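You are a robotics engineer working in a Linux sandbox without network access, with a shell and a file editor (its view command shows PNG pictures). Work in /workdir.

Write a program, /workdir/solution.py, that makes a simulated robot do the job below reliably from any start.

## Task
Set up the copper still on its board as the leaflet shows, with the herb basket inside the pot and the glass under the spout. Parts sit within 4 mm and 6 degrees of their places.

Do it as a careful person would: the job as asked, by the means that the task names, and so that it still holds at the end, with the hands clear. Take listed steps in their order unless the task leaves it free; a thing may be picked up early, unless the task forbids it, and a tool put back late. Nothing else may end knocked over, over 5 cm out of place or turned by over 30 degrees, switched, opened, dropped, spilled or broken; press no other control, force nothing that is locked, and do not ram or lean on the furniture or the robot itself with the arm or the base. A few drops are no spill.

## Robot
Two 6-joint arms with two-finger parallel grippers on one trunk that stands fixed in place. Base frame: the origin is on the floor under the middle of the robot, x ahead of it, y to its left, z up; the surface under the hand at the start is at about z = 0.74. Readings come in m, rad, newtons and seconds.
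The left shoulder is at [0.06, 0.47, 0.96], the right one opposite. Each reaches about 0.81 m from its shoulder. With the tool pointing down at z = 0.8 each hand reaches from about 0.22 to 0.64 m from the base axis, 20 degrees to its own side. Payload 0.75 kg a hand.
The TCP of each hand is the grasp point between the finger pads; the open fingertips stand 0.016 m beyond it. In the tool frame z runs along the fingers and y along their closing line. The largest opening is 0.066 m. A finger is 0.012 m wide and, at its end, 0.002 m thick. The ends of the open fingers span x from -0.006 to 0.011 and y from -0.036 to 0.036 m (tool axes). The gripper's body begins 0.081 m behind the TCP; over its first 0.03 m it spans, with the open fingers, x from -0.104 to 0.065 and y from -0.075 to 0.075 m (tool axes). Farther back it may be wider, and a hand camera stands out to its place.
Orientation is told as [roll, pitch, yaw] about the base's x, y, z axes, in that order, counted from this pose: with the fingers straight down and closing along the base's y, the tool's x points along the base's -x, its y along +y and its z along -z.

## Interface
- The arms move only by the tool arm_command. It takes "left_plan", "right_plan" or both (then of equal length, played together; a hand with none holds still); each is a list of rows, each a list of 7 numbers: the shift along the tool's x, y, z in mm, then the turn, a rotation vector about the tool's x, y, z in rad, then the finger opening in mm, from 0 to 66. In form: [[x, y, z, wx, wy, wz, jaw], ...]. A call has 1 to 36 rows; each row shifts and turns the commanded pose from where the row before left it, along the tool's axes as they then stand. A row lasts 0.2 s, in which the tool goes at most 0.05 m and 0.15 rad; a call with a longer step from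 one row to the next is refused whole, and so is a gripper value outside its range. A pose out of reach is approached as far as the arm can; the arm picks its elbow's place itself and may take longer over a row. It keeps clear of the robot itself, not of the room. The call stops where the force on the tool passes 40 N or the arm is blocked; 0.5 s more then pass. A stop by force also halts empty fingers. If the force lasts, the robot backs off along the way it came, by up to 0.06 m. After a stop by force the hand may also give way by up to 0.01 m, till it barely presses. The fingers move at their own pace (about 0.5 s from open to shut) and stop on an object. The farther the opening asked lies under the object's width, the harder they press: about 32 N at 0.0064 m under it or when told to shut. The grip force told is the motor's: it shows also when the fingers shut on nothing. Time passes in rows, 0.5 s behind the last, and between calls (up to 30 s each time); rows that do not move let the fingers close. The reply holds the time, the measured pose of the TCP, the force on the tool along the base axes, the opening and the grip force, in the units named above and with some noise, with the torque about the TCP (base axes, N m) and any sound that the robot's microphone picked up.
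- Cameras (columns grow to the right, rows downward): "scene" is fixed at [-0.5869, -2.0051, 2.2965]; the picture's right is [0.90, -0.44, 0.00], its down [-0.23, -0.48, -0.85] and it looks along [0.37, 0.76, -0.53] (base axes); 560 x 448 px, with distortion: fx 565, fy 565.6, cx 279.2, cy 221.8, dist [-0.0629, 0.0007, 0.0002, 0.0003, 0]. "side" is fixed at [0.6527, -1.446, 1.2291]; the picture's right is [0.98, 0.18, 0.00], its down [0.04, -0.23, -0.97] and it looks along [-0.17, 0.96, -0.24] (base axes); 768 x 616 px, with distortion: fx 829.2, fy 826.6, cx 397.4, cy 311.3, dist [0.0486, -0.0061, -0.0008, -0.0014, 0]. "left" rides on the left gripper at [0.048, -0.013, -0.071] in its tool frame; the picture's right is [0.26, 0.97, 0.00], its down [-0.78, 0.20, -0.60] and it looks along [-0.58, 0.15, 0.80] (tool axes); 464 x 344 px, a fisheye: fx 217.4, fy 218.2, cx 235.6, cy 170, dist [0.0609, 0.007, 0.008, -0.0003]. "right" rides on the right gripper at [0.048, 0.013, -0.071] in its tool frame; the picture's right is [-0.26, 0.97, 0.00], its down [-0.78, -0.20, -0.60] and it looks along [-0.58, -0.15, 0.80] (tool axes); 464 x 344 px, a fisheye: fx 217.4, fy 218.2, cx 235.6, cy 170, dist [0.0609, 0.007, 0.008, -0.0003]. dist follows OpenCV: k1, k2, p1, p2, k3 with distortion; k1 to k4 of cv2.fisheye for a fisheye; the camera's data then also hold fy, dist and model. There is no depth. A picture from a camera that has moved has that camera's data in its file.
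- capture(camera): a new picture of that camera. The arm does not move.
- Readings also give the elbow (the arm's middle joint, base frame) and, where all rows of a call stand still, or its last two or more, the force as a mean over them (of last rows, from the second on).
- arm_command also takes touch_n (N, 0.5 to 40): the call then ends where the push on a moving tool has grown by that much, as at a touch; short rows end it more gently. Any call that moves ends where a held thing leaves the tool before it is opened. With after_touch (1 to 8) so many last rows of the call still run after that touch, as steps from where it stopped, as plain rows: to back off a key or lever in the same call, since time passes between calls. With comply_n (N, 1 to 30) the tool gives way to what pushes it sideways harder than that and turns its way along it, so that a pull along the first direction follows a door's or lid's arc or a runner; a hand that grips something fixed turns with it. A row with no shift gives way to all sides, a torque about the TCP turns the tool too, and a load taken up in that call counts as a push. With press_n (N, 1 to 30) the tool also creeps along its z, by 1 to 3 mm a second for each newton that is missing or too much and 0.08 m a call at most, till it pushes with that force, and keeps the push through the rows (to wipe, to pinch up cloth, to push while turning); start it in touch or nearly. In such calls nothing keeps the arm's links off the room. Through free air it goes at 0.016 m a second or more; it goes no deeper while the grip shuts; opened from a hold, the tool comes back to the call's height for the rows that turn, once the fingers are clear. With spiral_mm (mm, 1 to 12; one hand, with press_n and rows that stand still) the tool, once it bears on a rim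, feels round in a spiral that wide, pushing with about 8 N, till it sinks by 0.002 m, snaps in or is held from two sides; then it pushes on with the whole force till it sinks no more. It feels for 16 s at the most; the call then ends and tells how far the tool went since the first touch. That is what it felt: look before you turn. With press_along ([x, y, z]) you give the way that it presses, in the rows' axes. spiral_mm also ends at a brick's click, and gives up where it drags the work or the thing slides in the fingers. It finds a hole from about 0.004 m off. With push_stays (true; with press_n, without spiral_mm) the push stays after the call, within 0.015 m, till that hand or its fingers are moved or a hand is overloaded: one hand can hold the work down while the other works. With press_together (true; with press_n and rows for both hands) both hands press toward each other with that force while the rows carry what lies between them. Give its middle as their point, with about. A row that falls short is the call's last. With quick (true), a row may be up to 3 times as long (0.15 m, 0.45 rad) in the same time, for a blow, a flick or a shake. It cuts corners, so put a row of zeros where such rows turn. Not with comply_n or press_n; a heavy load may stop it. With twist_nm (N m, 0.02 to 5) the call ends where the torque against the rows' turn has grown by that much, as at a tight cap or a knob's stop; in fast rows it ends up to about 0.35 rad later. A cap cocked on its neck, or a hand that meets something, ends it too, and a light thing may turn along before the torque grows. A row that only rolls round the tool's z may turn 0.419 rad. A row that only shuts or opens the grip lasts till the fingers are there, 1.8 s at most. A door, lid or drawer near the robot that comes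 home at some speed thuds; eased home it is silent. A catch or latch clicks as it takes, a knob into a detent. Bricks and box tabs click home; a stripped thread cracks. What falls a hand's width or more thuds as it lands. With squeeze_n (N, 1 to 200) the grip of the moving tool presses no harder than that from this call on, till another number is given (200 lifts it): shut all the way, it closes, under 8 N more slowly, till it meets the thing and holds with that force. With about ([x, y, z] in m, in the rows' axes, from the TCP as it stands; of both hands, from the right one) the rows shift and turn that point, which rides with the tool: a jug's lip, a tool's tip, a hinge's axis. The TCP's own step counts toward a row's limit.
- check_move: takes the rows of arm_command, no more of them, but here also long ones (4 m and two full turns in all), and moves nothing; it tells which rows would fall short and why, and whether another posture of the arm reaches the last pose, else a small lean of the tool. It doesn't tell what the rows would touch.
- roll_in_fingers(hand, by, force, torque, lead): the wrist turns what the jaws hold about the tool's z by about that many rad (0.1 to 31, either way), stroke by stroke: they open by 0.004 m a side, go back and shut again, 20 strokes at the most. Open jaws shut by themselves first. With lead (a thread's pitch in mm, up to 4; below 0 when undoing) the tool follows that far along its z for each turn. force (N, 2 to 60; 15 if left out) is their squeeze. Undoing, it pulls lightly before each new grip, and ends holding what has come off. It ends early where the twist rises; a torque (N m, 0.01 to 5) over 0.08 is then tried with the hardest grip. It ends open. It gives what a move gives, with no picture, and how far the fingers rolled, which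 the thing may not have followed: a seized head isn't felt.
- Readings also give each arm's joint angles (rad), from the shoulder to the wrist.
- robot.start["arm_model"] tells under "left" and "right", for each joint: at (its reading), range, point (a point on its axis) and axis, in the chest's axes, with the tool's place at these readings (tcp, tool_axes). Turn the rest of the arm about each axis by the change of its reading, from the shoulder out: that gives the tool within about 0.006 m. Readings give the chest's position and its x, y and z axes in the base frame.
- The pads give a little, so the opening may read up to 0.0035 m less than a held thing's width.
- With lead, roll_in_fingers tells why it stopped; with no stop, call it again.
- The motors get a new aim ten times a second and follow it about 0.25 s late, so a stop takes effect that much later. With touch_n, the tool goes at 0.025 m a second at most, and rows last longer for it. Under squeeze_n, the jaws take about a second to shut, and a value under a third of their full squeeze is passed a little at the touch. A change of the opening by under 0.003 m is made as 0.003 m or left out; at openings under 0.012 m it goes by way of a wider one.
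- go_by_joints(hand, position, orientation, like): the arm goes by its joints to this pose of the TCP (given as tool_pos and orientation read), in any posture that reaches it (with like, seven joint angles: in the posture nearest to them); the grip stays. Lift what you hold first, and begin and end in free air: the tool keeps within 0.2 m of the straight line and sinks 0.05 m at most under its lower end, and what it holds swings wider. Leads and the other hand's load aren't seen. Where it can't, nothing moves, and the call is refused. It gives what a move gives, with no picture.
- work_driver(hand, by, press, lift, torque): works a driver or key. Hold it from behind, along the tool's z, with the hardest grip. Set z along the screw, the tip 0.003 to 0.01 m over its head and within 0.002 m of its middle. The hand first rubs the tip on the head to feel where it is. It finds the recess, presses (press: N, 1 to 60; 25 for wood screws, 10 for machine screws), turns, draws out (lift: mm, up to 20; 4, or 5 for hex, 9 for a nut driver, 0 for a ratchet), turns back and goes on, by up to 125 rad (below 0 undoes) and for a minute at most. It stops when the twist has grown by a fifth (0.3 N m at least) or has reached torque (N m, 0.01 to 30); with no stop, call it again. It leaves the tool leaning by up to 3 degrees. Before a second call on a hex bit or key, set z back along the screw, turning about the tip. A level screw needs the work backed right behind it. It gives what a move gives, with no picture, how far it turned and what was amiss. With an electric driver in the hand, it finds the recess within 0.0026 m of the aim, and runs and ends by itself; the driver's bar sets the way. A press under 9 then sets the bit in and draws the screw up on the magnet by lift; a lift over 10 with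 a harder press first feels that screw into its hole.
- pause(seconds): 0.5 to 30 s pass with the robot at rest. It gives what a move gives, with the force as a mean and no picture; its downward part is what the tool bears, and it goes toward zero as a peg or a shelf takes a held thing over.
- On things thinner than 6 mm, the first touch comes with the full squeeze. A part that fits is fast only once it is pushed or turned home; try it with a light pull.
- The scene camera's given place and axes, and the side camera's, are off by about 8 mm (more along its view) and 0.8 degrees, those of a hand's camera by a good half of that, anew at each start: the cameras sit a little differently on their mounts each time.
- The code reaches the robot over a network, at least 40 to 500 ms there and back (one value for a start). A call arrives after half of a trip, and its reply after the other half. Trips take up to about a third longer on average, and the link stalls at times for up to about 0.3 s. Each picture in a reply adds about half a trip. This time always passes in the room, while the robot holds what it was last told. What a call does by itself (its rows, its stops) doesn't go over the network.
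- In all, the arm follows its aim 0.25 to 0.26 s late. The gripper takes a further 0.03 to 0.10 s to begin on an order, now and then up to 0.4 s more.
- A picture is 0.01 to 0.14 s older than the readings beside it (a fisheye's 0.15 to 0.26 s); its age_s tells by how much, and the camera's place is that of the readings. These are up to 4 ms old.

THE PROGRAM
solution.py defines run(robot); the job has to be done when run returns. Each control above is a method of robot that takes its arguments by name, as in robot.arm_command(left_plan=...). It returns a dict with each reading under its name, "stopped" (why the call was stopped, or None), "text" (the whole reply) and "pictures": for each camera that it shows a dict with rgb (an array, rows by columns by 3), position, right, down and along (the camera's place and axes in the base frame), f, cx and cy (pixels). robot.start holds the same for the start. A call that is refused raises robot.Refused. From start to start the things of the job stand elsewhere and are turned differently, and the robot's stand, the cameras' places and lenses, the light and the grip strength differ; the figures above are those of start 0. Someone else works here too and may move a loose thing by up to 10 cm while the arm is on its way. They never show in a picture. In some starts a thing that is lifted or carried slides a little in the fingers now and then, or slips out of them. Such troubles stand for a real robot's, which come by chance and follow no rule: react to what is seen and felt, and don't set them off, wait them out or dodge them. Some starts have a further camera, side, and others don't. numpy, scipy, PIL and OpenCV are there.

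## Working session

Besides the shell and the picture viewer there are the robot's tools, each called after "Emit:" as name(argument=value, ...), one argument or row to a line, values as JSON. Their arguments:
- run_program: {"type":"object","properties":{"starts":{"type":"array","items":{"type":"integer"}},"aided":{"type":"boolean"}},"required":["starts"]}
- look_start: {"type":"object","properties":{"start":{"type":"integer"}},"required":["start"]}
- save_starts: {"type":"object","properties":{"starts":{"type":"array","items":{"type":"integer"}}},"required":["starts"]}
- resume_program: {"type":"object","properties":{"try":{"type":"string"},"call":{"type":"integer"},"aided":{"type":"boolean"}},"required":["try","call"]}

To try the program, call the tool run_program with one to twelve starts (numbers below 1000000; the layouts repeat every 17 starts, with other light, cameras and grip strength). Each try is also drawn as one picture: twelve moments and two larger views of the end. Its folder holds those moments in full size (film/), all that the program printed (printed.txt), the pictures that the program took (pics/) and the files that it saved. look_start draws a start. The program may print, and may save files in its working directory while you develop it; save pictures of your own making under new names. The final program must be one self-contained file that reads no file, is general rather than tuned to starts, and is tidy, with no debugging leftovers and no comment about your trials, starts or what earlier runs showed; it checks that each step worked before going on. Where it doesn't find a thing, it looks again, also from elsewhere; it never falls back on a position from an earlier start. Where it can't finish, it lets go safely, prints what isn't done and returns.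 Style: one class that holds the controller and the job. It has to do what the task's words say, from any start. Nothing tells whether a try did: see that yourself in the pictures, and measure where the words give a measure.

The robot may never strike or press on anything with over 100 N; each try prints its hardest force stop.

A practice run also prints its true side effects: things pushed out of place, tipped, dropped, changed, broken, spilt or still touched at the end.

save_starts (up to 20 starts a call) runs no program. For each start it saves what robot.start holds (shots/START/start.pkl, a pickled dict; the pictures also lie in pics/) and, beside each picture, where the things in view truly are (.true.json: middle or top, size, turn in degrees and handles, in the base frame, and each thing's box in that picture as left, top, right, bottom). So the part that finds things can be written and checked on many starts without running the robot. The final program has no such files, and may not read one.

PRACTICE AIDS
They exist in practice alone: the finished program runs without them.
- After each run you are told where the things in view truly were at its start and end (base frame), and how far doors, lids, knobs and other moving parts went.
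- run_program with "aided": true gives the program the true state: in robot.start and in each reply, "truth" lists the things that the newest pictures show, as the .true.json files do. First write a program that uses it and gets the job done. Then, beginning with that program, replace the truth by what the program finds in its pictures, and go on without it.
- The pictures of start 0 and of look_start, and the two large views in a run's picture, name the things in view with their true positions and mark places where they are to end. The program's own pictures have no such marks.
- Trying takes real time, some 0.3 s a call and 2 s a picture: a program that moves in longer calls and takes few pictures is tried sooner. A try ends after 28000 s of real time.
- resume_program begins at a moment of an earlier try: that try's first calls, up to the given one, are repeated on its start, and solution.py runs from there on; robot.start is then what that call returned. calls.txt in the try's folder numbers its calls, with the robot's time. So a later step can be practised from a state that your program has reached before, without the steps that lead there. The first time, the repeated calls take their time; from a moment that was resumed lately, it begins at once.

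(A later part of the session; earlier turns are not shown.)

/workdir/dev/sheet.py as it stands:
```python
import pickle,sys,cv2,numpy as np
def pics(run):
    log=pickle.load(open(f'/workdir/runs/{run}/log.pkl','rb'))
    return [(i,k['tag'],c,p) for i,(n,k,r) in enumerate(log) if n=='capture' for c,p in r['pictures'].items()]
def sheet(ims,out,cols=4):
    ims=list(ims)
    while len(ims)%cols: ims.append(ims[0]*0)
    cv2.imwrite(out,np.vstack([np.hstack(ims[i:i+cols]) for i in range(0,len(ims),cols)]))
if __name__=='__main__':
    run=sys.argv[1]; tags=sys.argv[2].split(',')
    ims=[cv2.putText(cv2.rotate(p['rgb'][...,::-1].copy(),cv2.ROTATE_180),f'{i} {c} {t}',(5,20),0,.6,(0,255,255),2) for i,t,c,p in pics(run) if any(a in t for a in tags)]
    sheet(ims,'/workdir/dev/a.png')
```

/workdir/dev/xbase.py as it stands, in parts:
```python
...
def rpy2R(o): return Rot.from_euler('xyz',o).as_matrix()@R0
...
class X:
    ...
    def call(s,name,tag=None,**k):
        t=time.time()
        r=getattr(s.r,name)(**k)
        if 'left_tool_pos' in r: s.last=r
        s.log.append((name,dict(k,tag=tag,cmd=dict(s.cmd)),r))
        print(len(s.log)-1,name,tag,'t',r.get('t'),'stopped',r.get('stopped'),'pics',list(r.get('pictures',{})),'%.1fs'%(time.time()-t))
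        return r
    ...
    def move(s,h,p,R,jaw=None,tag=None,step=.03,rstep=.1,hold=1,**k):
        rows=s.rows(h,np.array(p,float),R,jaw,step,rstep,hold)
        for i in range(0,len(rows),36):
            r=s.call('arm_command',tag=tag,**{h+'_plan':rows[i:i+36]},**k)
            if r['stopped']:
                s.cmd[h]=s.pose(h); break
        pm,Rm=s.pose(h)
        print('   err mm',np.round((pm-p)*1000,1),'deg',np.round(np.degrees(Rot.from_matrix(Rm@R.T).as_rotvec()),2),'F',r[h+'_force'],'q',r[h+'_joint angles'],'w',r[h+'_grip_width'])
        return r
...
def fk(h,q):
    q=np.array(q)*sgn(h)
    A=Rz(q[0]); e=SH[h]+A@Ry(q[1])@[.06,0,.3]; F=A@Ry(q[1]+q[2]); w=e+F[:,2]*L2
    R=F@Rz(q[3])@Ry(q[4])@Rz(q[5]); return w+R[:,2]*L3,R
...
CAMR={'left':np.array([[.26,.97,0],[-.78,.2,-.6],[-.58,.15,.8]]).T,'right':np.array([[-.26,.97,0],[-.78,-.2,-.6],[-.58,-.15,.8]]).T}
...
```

View /workdir/dev/a.png

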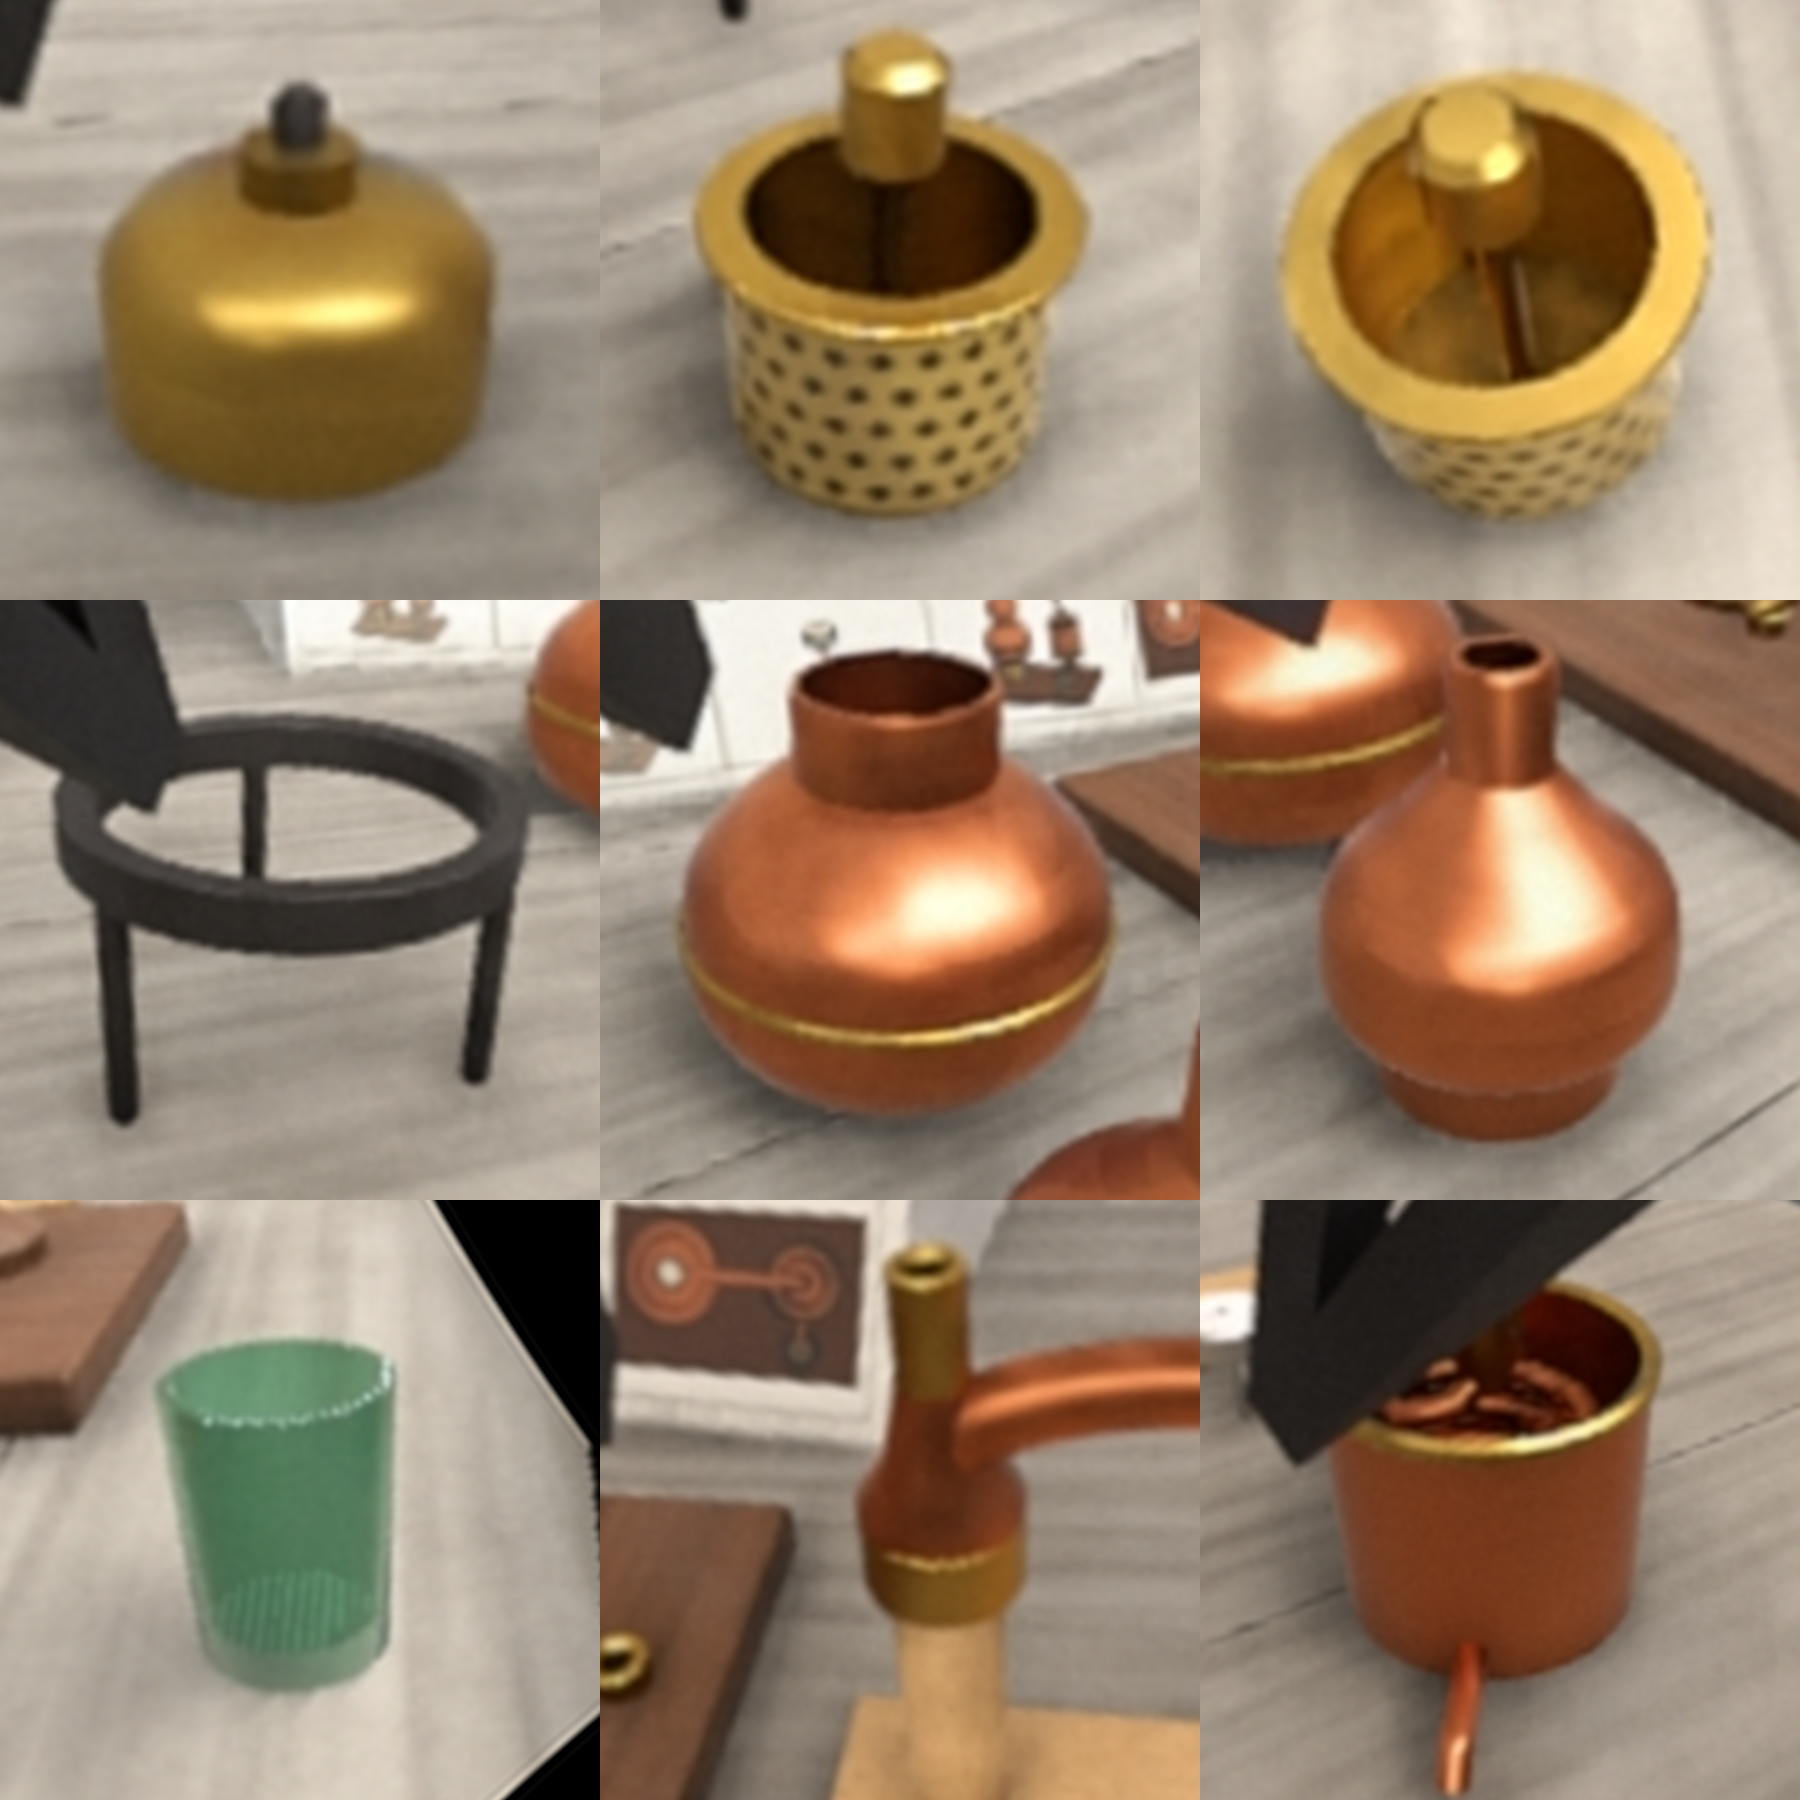

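```bash
mkdir -p /workdir/src; cd /workdir; cat > dev/geom.py <<'E'
import numpy as np, cv2
from types import SimpleNamespace as NS
from scipy.interpolate import CubicSpline
from scipy.spatial import cKDTree, ConvexHull
from scipy.spatial.transform import Rotation
MM=1e-3
def unit(v): return v/(np.linalg.norm(v,axis=-1,keepdims=True)+1e-12)
def rotation(v): return Rotation.from_rotvec(v).as_matrix()
def rotvec(R): return Rotation.from_matrix(R).as_rotvec()
def frame(p=(0,0,0),R=np.eye(3)):
    T=np.eye(4); T[:3,:3]=R; T[:3,3]=p; return T
def yawed(a): return rotation([0,0,a])
def inverse(T): return frame(-T[:3,:3].T@T[:3,3],T[:3,:3].T)
def apply(T,X): return X@T[:3,:3].T+T[:3,3]
def nudge(v): return frame(v[:3],rotation(v[3:]))
def gap(A,B):
    D=inverse(A)@B; return np.r_[D[:3,3],rotvec(D[:3,:3])]
def curve(points,n=4):
    points=np.array(points,float)
    s=np.r_[0,np.cumsum(np.linalg.norm(np.diff(points,axis=0),axis=1))]
    t=np.interp(np.arange(n*(len(s)-1)+1)/n,np.arange(len(s)),s)
    return [tuple(p) for p in CubicSpline(s,points,bc_type='natural')(t)]
def grid_links(rows,cols):
    i=np.arange(rows*cols).reshape(rows,cols)
    return np.r_[np.c_[i[:-1].ravel(),i[1:].ravel()],np.c_[i[:,:-1].ravel(),i[:,1:].ravel()]]
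def solid(skins,creases,distance,lo,hi):
    return NS(skins=skins,creases=creases,distance=distance,lo=np.array(lo),hi=np.array(hi))
def turned(profile,at=(0,0),arc=None,fast=False):
    """Solid of revolution; profile (r,z) in mm runs counter-clockwise."""
    p=np.array(profile,float)*MM; centre=np.array([*at,0])*MM
    count=int(np.clip(np.round(p[:,0].max()/MM/8)*12,24,96))
    a=np.radians(np.linspace(*(arc or (0,360)),count+1))
    out=np.c_[np.cos(a),np.sin(a),0*a]; up=np.array([0,0,1.])
    def sweep(q): return q[:,None,:1]*out+q[:,None,1:]*up
    d=np.roll(p,-1,0)-p; n=unit(d[:,::-1]*[1,-1]); before=np.roll(n,1,0)
    sharp=(n*before).sum(1)<0.8; mid=unit(n+before)
    skins,creases=[],[]
    for i in range(len(p)):
        j=(i+1)%len(p)
        if p[i,0]+p[j,0]>0:
            t=np.linspace(0,1,int(np.linalg.norm(d[i])/(2.03*MM))+2)[:,None]
            n0,n1=(n[i] if sharp[i] else mid[i]),(n[i] if sharp[j] else mid[j])
            if np.linalg.norm(d[i])>9.03*MM: n0=n1=n[i]
            skins.append((sweep(p[i]+t*d[i])+centre,sweep(unit(n0+t*(n1-n0)))))
        if sharp[i] and p[i,0]>0 and n[i]@(-d[i-1])>0*-1 or False: pass
        if sharp[i] and p[i,0]>0:
            creases.append((sweep(p[i:i+1])[0]+centre,sweep(mid[i:i+1])[0],np.cross(up,out)))
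    if arc:
        k=p[:,0].argmax(); t=np.linspace(.15,.85,6)[:,None]
        for r in (p[:,0].min(),p[:,0].max()):
          for e,s in ((0,-1),(-1,1)):
            X=centre+r*out[e]+up*(p[:,1].min()+t*np.ptp(p[:,1]))
            creases.append((X,np.tile(unit(s*np.cross(up,out[e])+out[e]*np.sign(r-p[:,0].mean())),(6,1)),np.tile(up,(6,1))))
    cell=.25*MM; lo=p.min(0)*[0,1]-[0,2*MM]; size=((p.max(0)+2*MM-lo)/cell).astype(int)+1
    cache=[]
    def distance(X):
        if not cache:
            inside=np.zeros(size[::-1],np.uint8)
            cv2.fillPoly(inside,[np.round((p-lo)/cell*16).astype(np.int32)],1,shift=4)
            cache.append((cv2.distanceTransform(1-inside,cv2.DIST_L2,5)-cv2.distanceTransform(inside,cv2.DIST_L2,5))*cell)
        X=X-centre; q=(np.stack([np.hypot(X[...,0],X[...,1]),X[...,2]],-1)-lo)/cell
        k=np.clip(np.round(q),0,size-1).astype(int)
        D=cache[0][k[...,1],k[...,0]]+np.maximum(np.linalg.norm(q-k,axis=-1)-.7,0)*cell
        if arc: D=np.where((np.degrees(np.arctan2(X[...,1],X[...,0]))-arc[0])%360>arc[1]-arc[0],np.maximum(D,2*MM),D)
        return D
    r=p[:,0].max()
    return solid(skins,creases,distance,centre+[-r,-r,p[:,1].min()],centre+[r,r,p[:,1].max()])
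def tube(path,radius):
    p=np.array(path,float)*MM; r=radius*MM
    t=unit(np.gradient(p,axis=0)); u=unit(np.cross(p[-1]-p[0],p[len(p)//2]-p[0])); v=np.cross(t,u)
    a=np.linspace(0,2*np.pi,25)[:,None]; N=np.cos(a)*u+np.sin(a)*v[:,None]
    tree=cKDTree(p)
    return solid([(p[:,None]+r*N,N)],[],lambda X:tree.query(X)[0]-r,p.min(0)-r,p.max(0)+r)
def convex(corners):
    p=np.array(corners,float)*MM; hull=ConvexHull(p); planes=hull.equations; creases=[]
    for i,(face,others) in enumerate(zip(hull.simplices,hull.neighbors)):
        for k,j in enumerate(others):
            if j>i and planes[i,:3]@planes[j,:3]<.9:
                a,b=p[np.delete(face,k)]; n=int(np.linalg.norm(b-a)/(3.03*MM))+1
                t=(np.arange(n)[:,None]+.5)/n
                creases.append((a+t*(b-a),np.tile(unit(planes[i,:3]+planes[j,:3]),(n,1)),np.tile(unit(b-a),(n,1))))
    planes=np.unique(planes.round(9),axis=0)
    return solid([],creases,lambda X:(X@planes[:,:3].T+planes[:,3]).max(-1),p.min(0),p.max(0))
def block(x,y,z): return convex([(a,b,c) for a in x for b in y for c in z])
def shape(*solids):
    P,N,links,n=[np.zeros((0,3))],[np.zeros((0,3))],[np.zeros((0,2),int)],0
    for s in solids:
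        for X,M in s.skins:
            P.append(X.reshape(-1,3)); N.append(M.reshape(-1,3)); links.append(grid_links(*X.shape[:2])+n); n+=len(P[-1])
    C=[np.concatenate([c[k] for s in solids for c in s.creases]) for k in range(3)]
    return NS(solids=solids,points=np.concatenate(P),normals=np.concatenate(N),links=np.concatenate(links),crease=C[0],crease_out=C[1],crease_along=C[2],
              lo=np.min([s.lo for s in solids],0),hi=np.max([s.hi for s in solids],0))
def contour(sh,eye):
    g=((sh.points-eye)*sh.normals).sum(1); i,j=sh.links[g[sh.links[:,0]]*g[sh.links[:,1]]<0].T
    t=(g[i]/(g[i]-g[j]))[:,None]
    X=sh.points[i]+t*(sh.points[j]-sh.points[i]); N=unit(sh.normals[i]+t*(sh.normals[j]-sh.normals[i]))
    M=unit(np.cross(sh.crease-eye,sh.crease_along)); M*=np.where((M*sh.crease_out).sum(1)<0,-1,1)[:,None]
    n=len(sh.points)+np.arange(len(M))
    return np.r_[X,sh.crease],np.r_[N,M],np.r_[N,sh.crease_out],(np.r_[i,n],np.r_[j,n],np.r_[t[:,0],0*n])
def blocked(sh,eye,X,margin=0.):
    length=np.linalg.norm(eye-X,axis=1); d=(eye-X)/length[:,None]+1e-12; hit=np.zeros(len(X),bool); step=.7*MM
    for s in sh.solids:
        a,b=(s.lo-margin-X)/d,(s.hi+margin-X)/d
        t0=np.maximum(np.minimum(a,b).max(1),0); t1=np.minimum(np.maximum(a,b).min(1),length)
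        rays=np.flatnonzero((t1>t0)&~hit); t=t0[rays]
        while len(rays):
            D=s.distance(X[rays]+t[:,None]*d[rays])-margin
            hit[rays[D<0]]=True; t=t+np.maximum(D,step)
            go=(D>=0)&(t<t1[rays]); rays,t=rays[go],t[go]
    return hit
def project(lens,X):
    r=np.hypot(X[...,0],X[...,1])+1e-12; th=np.arctan2(r,X[...,2]); t2=th*th; k=lens['dist']
    s=th*(1+t2*(k[0]+t2*(k[1]+t2*(k[2]+t2*k[3]))))/r
    return np.stack([lens['f']*s*X[...,0]+lens['cx'],lens['fy']*s*X[...,1]+lens['cy']],-1)
def sample(img,uv,interp=cv2.INTER_LINEAR):
    uv=uv.astype(np.float32)
    return cv2.remap(img,uv[...,0],uv[...,1],interp,borderMode=cv2.BORDER_REPLICATE)
def camera_frame(p): return frame(p['position'],Rotation.from_matrix(np.array([p['right'],p['down'],p['along']]).T).as_matrix())
def visible_edges(lens,usable,cam,sh,T,others,spacing=3.):
    C=inverse(cam)@T; eye=inverse(C)[:3,3]
    X,M,O,idx=contour(sh,eye); Xc=apply(C,X); uv=project(lens,Xc); h,w=usable.shape
    k=np.flatnonzero((Xc[:,2]>0)&(uv>0).all(1)&(uv<[w-1,h-1]).all(1))
    k=k[usable[uv[k,1].astype(int),uv[k,0].astype(int)]]
    k=k[~blocked(sh,eye,X[k]+.45*MM*O[k]+.3*MM*M[k]+1.2*MM*unit(eye-X[k]))]
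    if len(k):
        _,first=np.unique((uv[k]/spacing).astype(int)@[1,4096],return_index=True); k=k[first]
    for s2,T2 in others:
        D=inverse(T2)@T
        if len(k): k=k[~blocked(s2,apply(D,eye),apply(D,X[k]+3*MM*unit(eye-X[k])+.5*MM*O[k]),.5*MM)]
    return X[k],M[k],tuple(a[k] for a in idx)
def find_edges(lens,img,usable,C,X,M,reach,keep=3):
    Xc=apply(C,X); ray=unit(Xc); m=M@C[:3,:3].T; m=unit(m-ray*(m*ray).sum(1,keepdims=True)); side=np.cross(ray,m)
    t=np.arange(-reach-1,reach+1.01,.5); f=lens['f']
    line=ray[:,None]+t[:,None]/f*m[:,None]
    v=sum(sample(img,project(lens,line+s/f*side[:,None]),cv2.INTER_CUBIC) for s in (-1,0,1))/3
    ok=sample(usable.astype(np.float32),project(lens,line))>.99
    g=np.linalg.norm(v[:,2:]-v[:,:-2],axis=-1)
    a,b,c=g[:,:-2],g[:,1:-1],g[:,2:]
    peak=np.where((b>a)&(b>=c)&ok[:,2:-2],b,0); where=t[2:-2]+.25*(a-c)/np.minimum(a-2*b+c,-1e-6)
    best=np.argsort(-peak,1)[:,:keep]
    return ray,m,np.take_along_axis(where,best,1),np.take_along_axis(peak,best,1)
E
cat > dev/shapes.py <<'E'
from geom import *
import json,os
class Par(dict):
    def __call__(s,n,d): return s.setdefault(n,float(d))
def ring(ri,ro,z0,z1,**k): return turned([(ri,z0),(ro,z0),(ro,z1),(ri,z1)],**k)
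def rod(r,z0,z1,**k): return turned([(0,z0),(r,z0),(r,z1),(0,z1)],**k)
def torus(R,z,r,**k): return turned([(R+r*np.cos(a),z+r*np.sin(a)) for a in np.arange(12)*np.pi/6],**k)
def three(r): return [(r*np.cos(a),r*np.sin(a)) for a in np.radians([90,210,330])]
def board(v):
    t=v('t',18); a=(v('ax',-80),v('ay',20)); b=(v('bx',80),v('by',20)); g=(v('gx',80),v('gy',-53)); zt=v('deck',100)
    return shape(block((-150,150),(-90,90),(0,t)),
      ring(v('ri',26),v('ro',30),t,v('rh',22),at=a),
      *[ring(v('si',4.5),v('so',8.5),t,v('sh',25),at=np.add(a,c)) for c in three(v('sr',46))],
      ring(v('gi',19),v('go',22),t,v('gh',21),at=g),
      turned([(0,t),(v('p0',31),t),(v('p0',31),v('p0z',25)),(v('p1',16),v('p1z',35)),(v('p2',14),v('p2z',45)),(v('p3',20),v('p3z',62)),(v('p4',15),v('p4z',80)),(v('p5',20),v('p5z',86)),(v('p6',44),v('p6z',92)),(v('p6',44),zt),(0,zt)],at=b),
      ring(v('ci',41),v('co',44),zt,v('ch',116),at=b,arc=(-90+v('gap',14),270-v('gap',14))))
def burner(v):
    return shape(turned([(0,0),(v('r0',22.5),0),(v('r',24),v('z0',2))]+curve([(v('r',24),v('z1',20)),(v('r2',21.5),26),(15,v('z3',29.5)),(v('rn',7),v('z4',31))],3)+[(v('rn',7),v('z5',36)),(v('rw',3.2),v('z5',36)),(v('rw',3.2),v('top',42)),(0,v('top',42))]))
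def trivet(v):
    return shape(ring(v('ri',42),v('ro',50),v('z0',57),v('top',66)),*[rod(v('leg',3.2),0,v('z0',57),at=c) for c in three(v('R',46))])
def pot(v):
    rn=v('rn',27); top=v('top',104); ri=v('ri',24.5)
    return shape(turned([(0,0)]+curve([(v('r0',34),0),(v('r1',48),10),(v('r2',57),24),(v('r3',59.5),38),(v('r4',57),52),(v('r5',49),66),(v('r6',38),76),(rn,v('zn',81))],3)+[(rn,top),(ri,top),(ri,60),(0,60)]),
      torus(v('bR',59.3),v('bz',38),v('br',1.2)))
def basket(v):
    zf=v('zf',36); rk=v('rk',7)
    return shape(turned([(0,0),(v('r0',23),0),(v('r1',23),v('zu',34)),(v('rf',27),v('zu',34)),(v('rf',27),zf),(v('ri',20.5),zf),(v('ri',20.5),2),(0,2)]),
      turned([(0,v('k0',48)),(rk,v('k0',48)),(rk,v('k1',62)),(v('rk1',5),v('top',64)),(0,v('top',64))]))
def head(v):
    rs=v('rs',31); rn=v('rn',10.5); top=v('top',102)
    return shape(turned([(v('si',28),0),(rs,0)]+curve([(rs,v('zs',15)),(v('r1',38),25),(v('r2',41),38),(v('r3',37.5),51),(v('r4',27),63),(v('r5',17),73),(rn,v('zn',80))],3)+[(rn,top),(v('ri',8),top),(v('ri',8),70),(0,70),(0,15),(v('si',28),15)]))
def glass(v):
    return shape(turned([(0,0),(v('r0',18),0),(v('r1',21.5),v('top',55)),(v('ri',20),v('top',55)),(16.5,7),(0,7)]))
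def cooler(v):
    zs=v('zs',22)
    return shape(turned([(0,0),(v('r',39),0),(v('r',39),v('zr',76)),(36.5,v('zr',76)),(36.5,45),(0,45)]),torus(v('R',38),v('zr',76),v('rr',2.2)),
      ring(v('ii',6),v('io',8.5),60,v('top',97),at=(v('ix',0),v('iy',0))),
      tube(curve([(0,-39,zs),(0,-50,zs),(0,-60,v('zs1',22)),(0,v('y2',-69),v('zs2',21)),(0,v('y3',-73),v('zs3',15))],4),v('sr',3.5)))
def pipe(v):
    rc=v('rc',14.5); L=v('L',160); top=v('top',136); z0=v('z0',73); rw=v('rw',6); e=v('rt',5.5)
    return shape(turned([(v('ci',11.5),z0),(rc,z0),(rc,v('z1',85)),(v('rc2',13.7),v('z1',85)),(v('rc2',13.7),v('z2',94)),(v('r3',8),v('z3',104)),(v('r4',7.5),v('z4',116)),(rw,v('z4',116)),(rw,top),(v('wi',3),top),(v('wi',3),110),(0,110),(0,95),(v('ci',11.5),95)]),
      tube(curve([(4,0,v('a0',108)),(25,0,v('a1',117)),(55,0,v('a2',120)),(90,0,v('a3',111)),(v('x4',122),0,90),(v('x5',146),0,60),(v('x6',158),0,32),(L,0,14)],10),e),
      rod(v('re',5.5),0,14,at=(L,0)))
def thermo(v):
    return shape(rod(v('r',17),v('z0',31),v('top',42)),rod(v('rs',2),0,v('z0',31)))
def holder(v):
    return shape(turned([(0,0),(v('r',20),0),(v('r',20),v('z0',5)),(v('r1',9),v('z0',5)),(v('r1',9),v('top',27)),(0,v('top',27))]))
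def rest(v):
    t=v('t',12)
    return shape(block((-110,110),(-30,30),(0,t)),rod(v('r',10.5),t,102,at=(v('x0',-80),0)),ring(v('si',6.5),v('so',12),t,v('sh',24),at=(v('x1',80),0)))
MAKERS=dict(board=board,burner=burner,trivet=trivet,pot=pot,basket=basket,head=head,glass=glass,cooler=cooler,pipe=pipe,thermo=thermo,holder=holder,rest=rest)
NAMES={'still board':'board','spirit burner':'burner','still trivet':'trivet','copper still pot':'pot','herb basket':'basket','onion shaped still head':'head','little green glass':'glass','worm cooler':'cooler','swan neck pipe':'pipe','dial thermometer':'thermo','thermometer holder':'holder','pipe rest':'rest'}
PF='/workdir/dev/par.json'
PAR={n:Par() for n in MAKERS}
if os.path.exists(PF):
    for n,d in json.load(open(PF)).items(): PAR[n].update(d)
def build(): return {n:f(PAR[n]) for n,f in MAKERS.items()}
def true_poses(things):
    out={}
    for t in things:
        n=NAMES.get(t['name'])
        if n is None: continue
        R=yawed(np.radians(t['yaw'])); c=np.array([*t['centre'][:2],t['foot_top_z'][0]])
        if n=='cooler': c=c+R@[0,.018,0]
        if n=='pipe': c=c+R@[-.0755,0,0]
        out[n]=frame(c,R)
    return out
E
cat > dev/off.py <<'E'
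import sys,pickle; sys.path.insert(0,'/workdir/dev')
from shapes import *
from sheet import sheet
import xbase as xb
MOUNT={}
for h,s in (('left',1),('right',-1)):
    MOUNT[h]=frame([.048,-.013*s,-.071],Rotation.from_matrix(xb.CAMR[h]).as_matrix())
def fkT(h,q): return frame(*xb.fk(h,q))
def load(run):
    log=pickle.load(open(f'/workdir/runs/{run}/log.pkl','rb')); out=[]; T={}
    for i,(n,k,r) in enumerate(log):
        if 'truth' in r: T.update(true_poses(r['truth']))
        if 'left_tool_pos' in r: last=r
        if n=='capture':
            for h,p in r['pictures'].items():
                if h in MOUNT: out.append(NS(i=i,tag=k['tag'],h=h,p=p,cam0=camera_frame(p),q=np.delete(last[h+'_joint angles'],2),T=dict(T),last=last,run=run,truth=r.get('truth')))
    return out,log
def draw(pic,cam,SH,poses,s=2,usable=None):
    im=cv2.resize(pic.p['rgb'][...,::-1],None,fx=s,fy=s,interpolation=cv2.INTER_CUBIC)
    if usable is None: usable=np.ones(pic.p['rgb'].shape[:2],bool)
    for n,T in poses.items():
        X,M,_=visible_edges(pic.p,usable,cam,SH[n],T,[(SH[o],poses[o]) for o in poses if o!=n],spacing=2.)
        for u in project(pic.p,apply(inverse(cam)@T,X)):
            cv2.circle(im,tuple(np.round(((u+.5)*s-.5)*16).astype(int)),12,(255,255,0),-1,shift=4)
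    return cv2.putText(cv2.rotate(im,cv2.ROTATE_180),f'{pic.i} {pic.h}',(5,20),0,.6,(0,255,255),2)
E
cat > dev/t2.py <<'E'
from off import *
import time
from scipy.optimize import minimize
SH=build()
res={}
for run in ['005_start3','005_start12']:
  P,log=load(run)
  for h in MOUNT:
    L=[p for p in P if p.h==h]
    D=[inverse(frame(p.last[h+'_tool_pos'],xb.rpy2R(p.last[h+'_orientation'])))@p.cam0 for p in L]
    print(h,np.mean(D,0).round(4))
    MOUNT[h]=frame(np.mean(D,0)[:3,3],Rotation.from_matrix(np.mean(D,0)[:3,:3]).as_matrix())
    st=np.array([p.p['rgb'] for p in L]).astype(np.float32)
    mx=np.percentile(st.mean(-1),85,axis=0); usable=cv2.erode((mx>105).astype(np.uint8),np.ones((5,5)))>0
    cv2.imwrite(f'dev/us_{run}_{h}.png',usable*255)
    for p in L:
        im=p.p['rgb'].astype(np.float32)+8; wb=np.median(im[:150][usable[:150]],0); im=im/wb*wb.mean()
        sat=np.log(im[...,0]/im[...,2]); grn=np.log(im[...,1]/im[...,0])
        p.m=np.maximum(np.clip(sat/.3,0,1),np.clip(grn/.15,0,1)).astype(np.float32)
        p.pts=[];p.sg=[]
        for n in ['board','burner','pot','basket','head','glass','cooler','rest']:
            if n not in p.T: continue
            X,M,_=visible_edges(p.p,np.ones_like(usable),p.cam0,SH[n],p.T[n],[],spacing=6)
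            if not len(X): continue
            eye=inverse(p.T[n])@p.cam0; eye=eye[:3,3]
            o=X+.007*M; k=~blocked(SH[n],eye,o+.1*unit(o-eye))
            p.pts+= [apply(p.T[n],X[k]+.007*M[k]),apply(p.T[n],X[k]-.007*M[k])]; p.sg+=[-np.ones(k.sum()),np.ones(k.sum())]
        p.pts=np.concatenate(p.pts+[np.zeros((1,3))]);p.sg=np.concatenate(p.sg+[[0]])
    x=np.zeros(9)
    for blur in (14,7,3):
        u=usable.astype(np.float32)
        for p in L: p.b=cv2.GaussianBlur(p.m*u,(0,0),blur)/(cv2.GaussianBlur(u,(0,0),blur)+1e-3)
        def cost(x):
            c=0
            for p in L:
                cam=fkT(h,p.q+x[:6]*.02)@MOUNT[h]@frame(x[6:]*.003)
                uv=project(p.p,apply(inverse(cam),p.pts))[None]
                c-=(sample(p.b,uv)[0]*p.sg*sample(u,uv)[0]).sum()
            return c+(x**2).sum()*5
        r=minimize(cost,x,method='Powell',options=dict(xtol=.02,ftol=1e-4)); x=r.x
        print(run,h,blur,r.fun,np.degrees(x[:6]*.02).round(2),(x[6:]*3).round(1))
    res[run,h]=x
    for p in L: res[run,p.i]=fkT(h,p.q+x[:6]*.02)@MOUNT[h]@frame(x[6:]*.003)
pickle.dump(res,open('dev/coarse.pkl','wb'))
P,log=load('005_start3')
t=time.time()
sheet([draw(p,res[p.run,p.i],SH,p.T,1.33) for p in P if p.i in (20,40,68,80,171,179,215,223,233)],'dev/a.png',3)
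print(time.time()-t)
E
time python3 dev/t2.py
```

```text
left [[ 2.554e-01 -7.757e-01 -5.771e-01  4.840e-02]
 [ 9.668e-01  2.048e-01  1.526e-01 -1.230e-02]
 [-2.000e-04 -5.970e-01  8.023e-01 -7.060e-02]
 [ 0.000e+00  0.000e+00  0.000e+00  1.000e+00]]
005_start3 left 14 -595.0809222797425 [ 2.1  -0.4  -1.15 -1.46 -1.78 -0.9 ] [-0.5 -2.8 -2.6]
005_start3 left 7 -1201.6186162469237 [ 2.32 -0.34 -0.52 -1.78 -3.42  0.23] [ 1.5 -4.  -5. ]
005_start3 left 3 -1920.3054085360454 [ 2.29 -1.47  0.76 -1.62 -4.43  0.02] [ 2.5 -5.8 -3.3]
right [[-2.564e-01 -7.753e-01 -5.772e-01  4.800e-02]
 [ 9.666e-01 -2.057e-01 -1.530e-01  1.260e-02]
 [-2.000e-04 -5.971e-01  8.022e-01 -7.070e-02]
 [ 0.000e+00  0.000e+00  0.000e+00  1.000e+00]]
005_start3 right 14 -1080.9400772050155 [-1.43  0.15 -0.15  2.3   0.88  3.19] [-0.6  2.5  2.4]
005_start3 right 7 -2205.791124183572 [-1.57  0.13 -0.08  2.82  1.11  3.45] [-1.1  4.4  1.3]
005_start3 right 3 -3679.033186006863 [-1.59 -0.09  0.12  2.88  1.27  3.84] [-1.2  6.7  1.8]
left [[ 0.2562 -0.7759 -0.5765  0.0485]
 [ 0.9666  0.2064  0.1519 -0.0129]
 [ 0.0011 -0.5962  0.8028 -0.0707]
 [ 0.      0.      0.      1.    ]]
005_start12 left 14 -660.7005236430933 [ 0.31 -0.1   0.13  0.82  0.01 -0.82] [1.5 1.  0.1]
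005_start12 left 7 -1297.8959474819148 [ 0.29 -0.25  0.02  0.9   0.12 -0.76] [ 3.2 -0.7 -0.8]
005_start12 left 3 -2054.437464544458 [-0.22 -0.37 -0.09  1.59  0.21 -1.54] [ 3.2 -2.4 -1.1]
right [[-2.560e-01 -7.765e-01 -5.758e-01  4.790e-02]
 [ 9.667e-01 -2.052e-01 -1.530e-01  1.290e-02]
 [ 7.000e-04 -5.958e-01  8.031e-01 -7.080e-02]
 [ 0.000e+00  0.000e+00  0.000e+00  1.000e+00]]
005_start12 right 14 -789.4717201994854 [-0.68  0.82  0.21  0.77  0.46  0.99] [-0.9  1.1  0.2]
005_start12 right 7 -1613.432012389319 [-0.95 -0.15  0.18  1.35  1.6   1.73] [0.  1.7 0.2]
005_start12 right 3 -2697.581542825478 [-1.07 -0.11  0.2   1.46  1.69  1.67] [1.3 2.4 0.2]
0.45519280433654785[ WARN:0@0.529] global loadsave.cpp:1063 imwrite_ Unsupported depth image for selected encoder is fallbacked to CV_8U.

real	0m32.997s
user	0m32.652s
sys	0m0.448s
```

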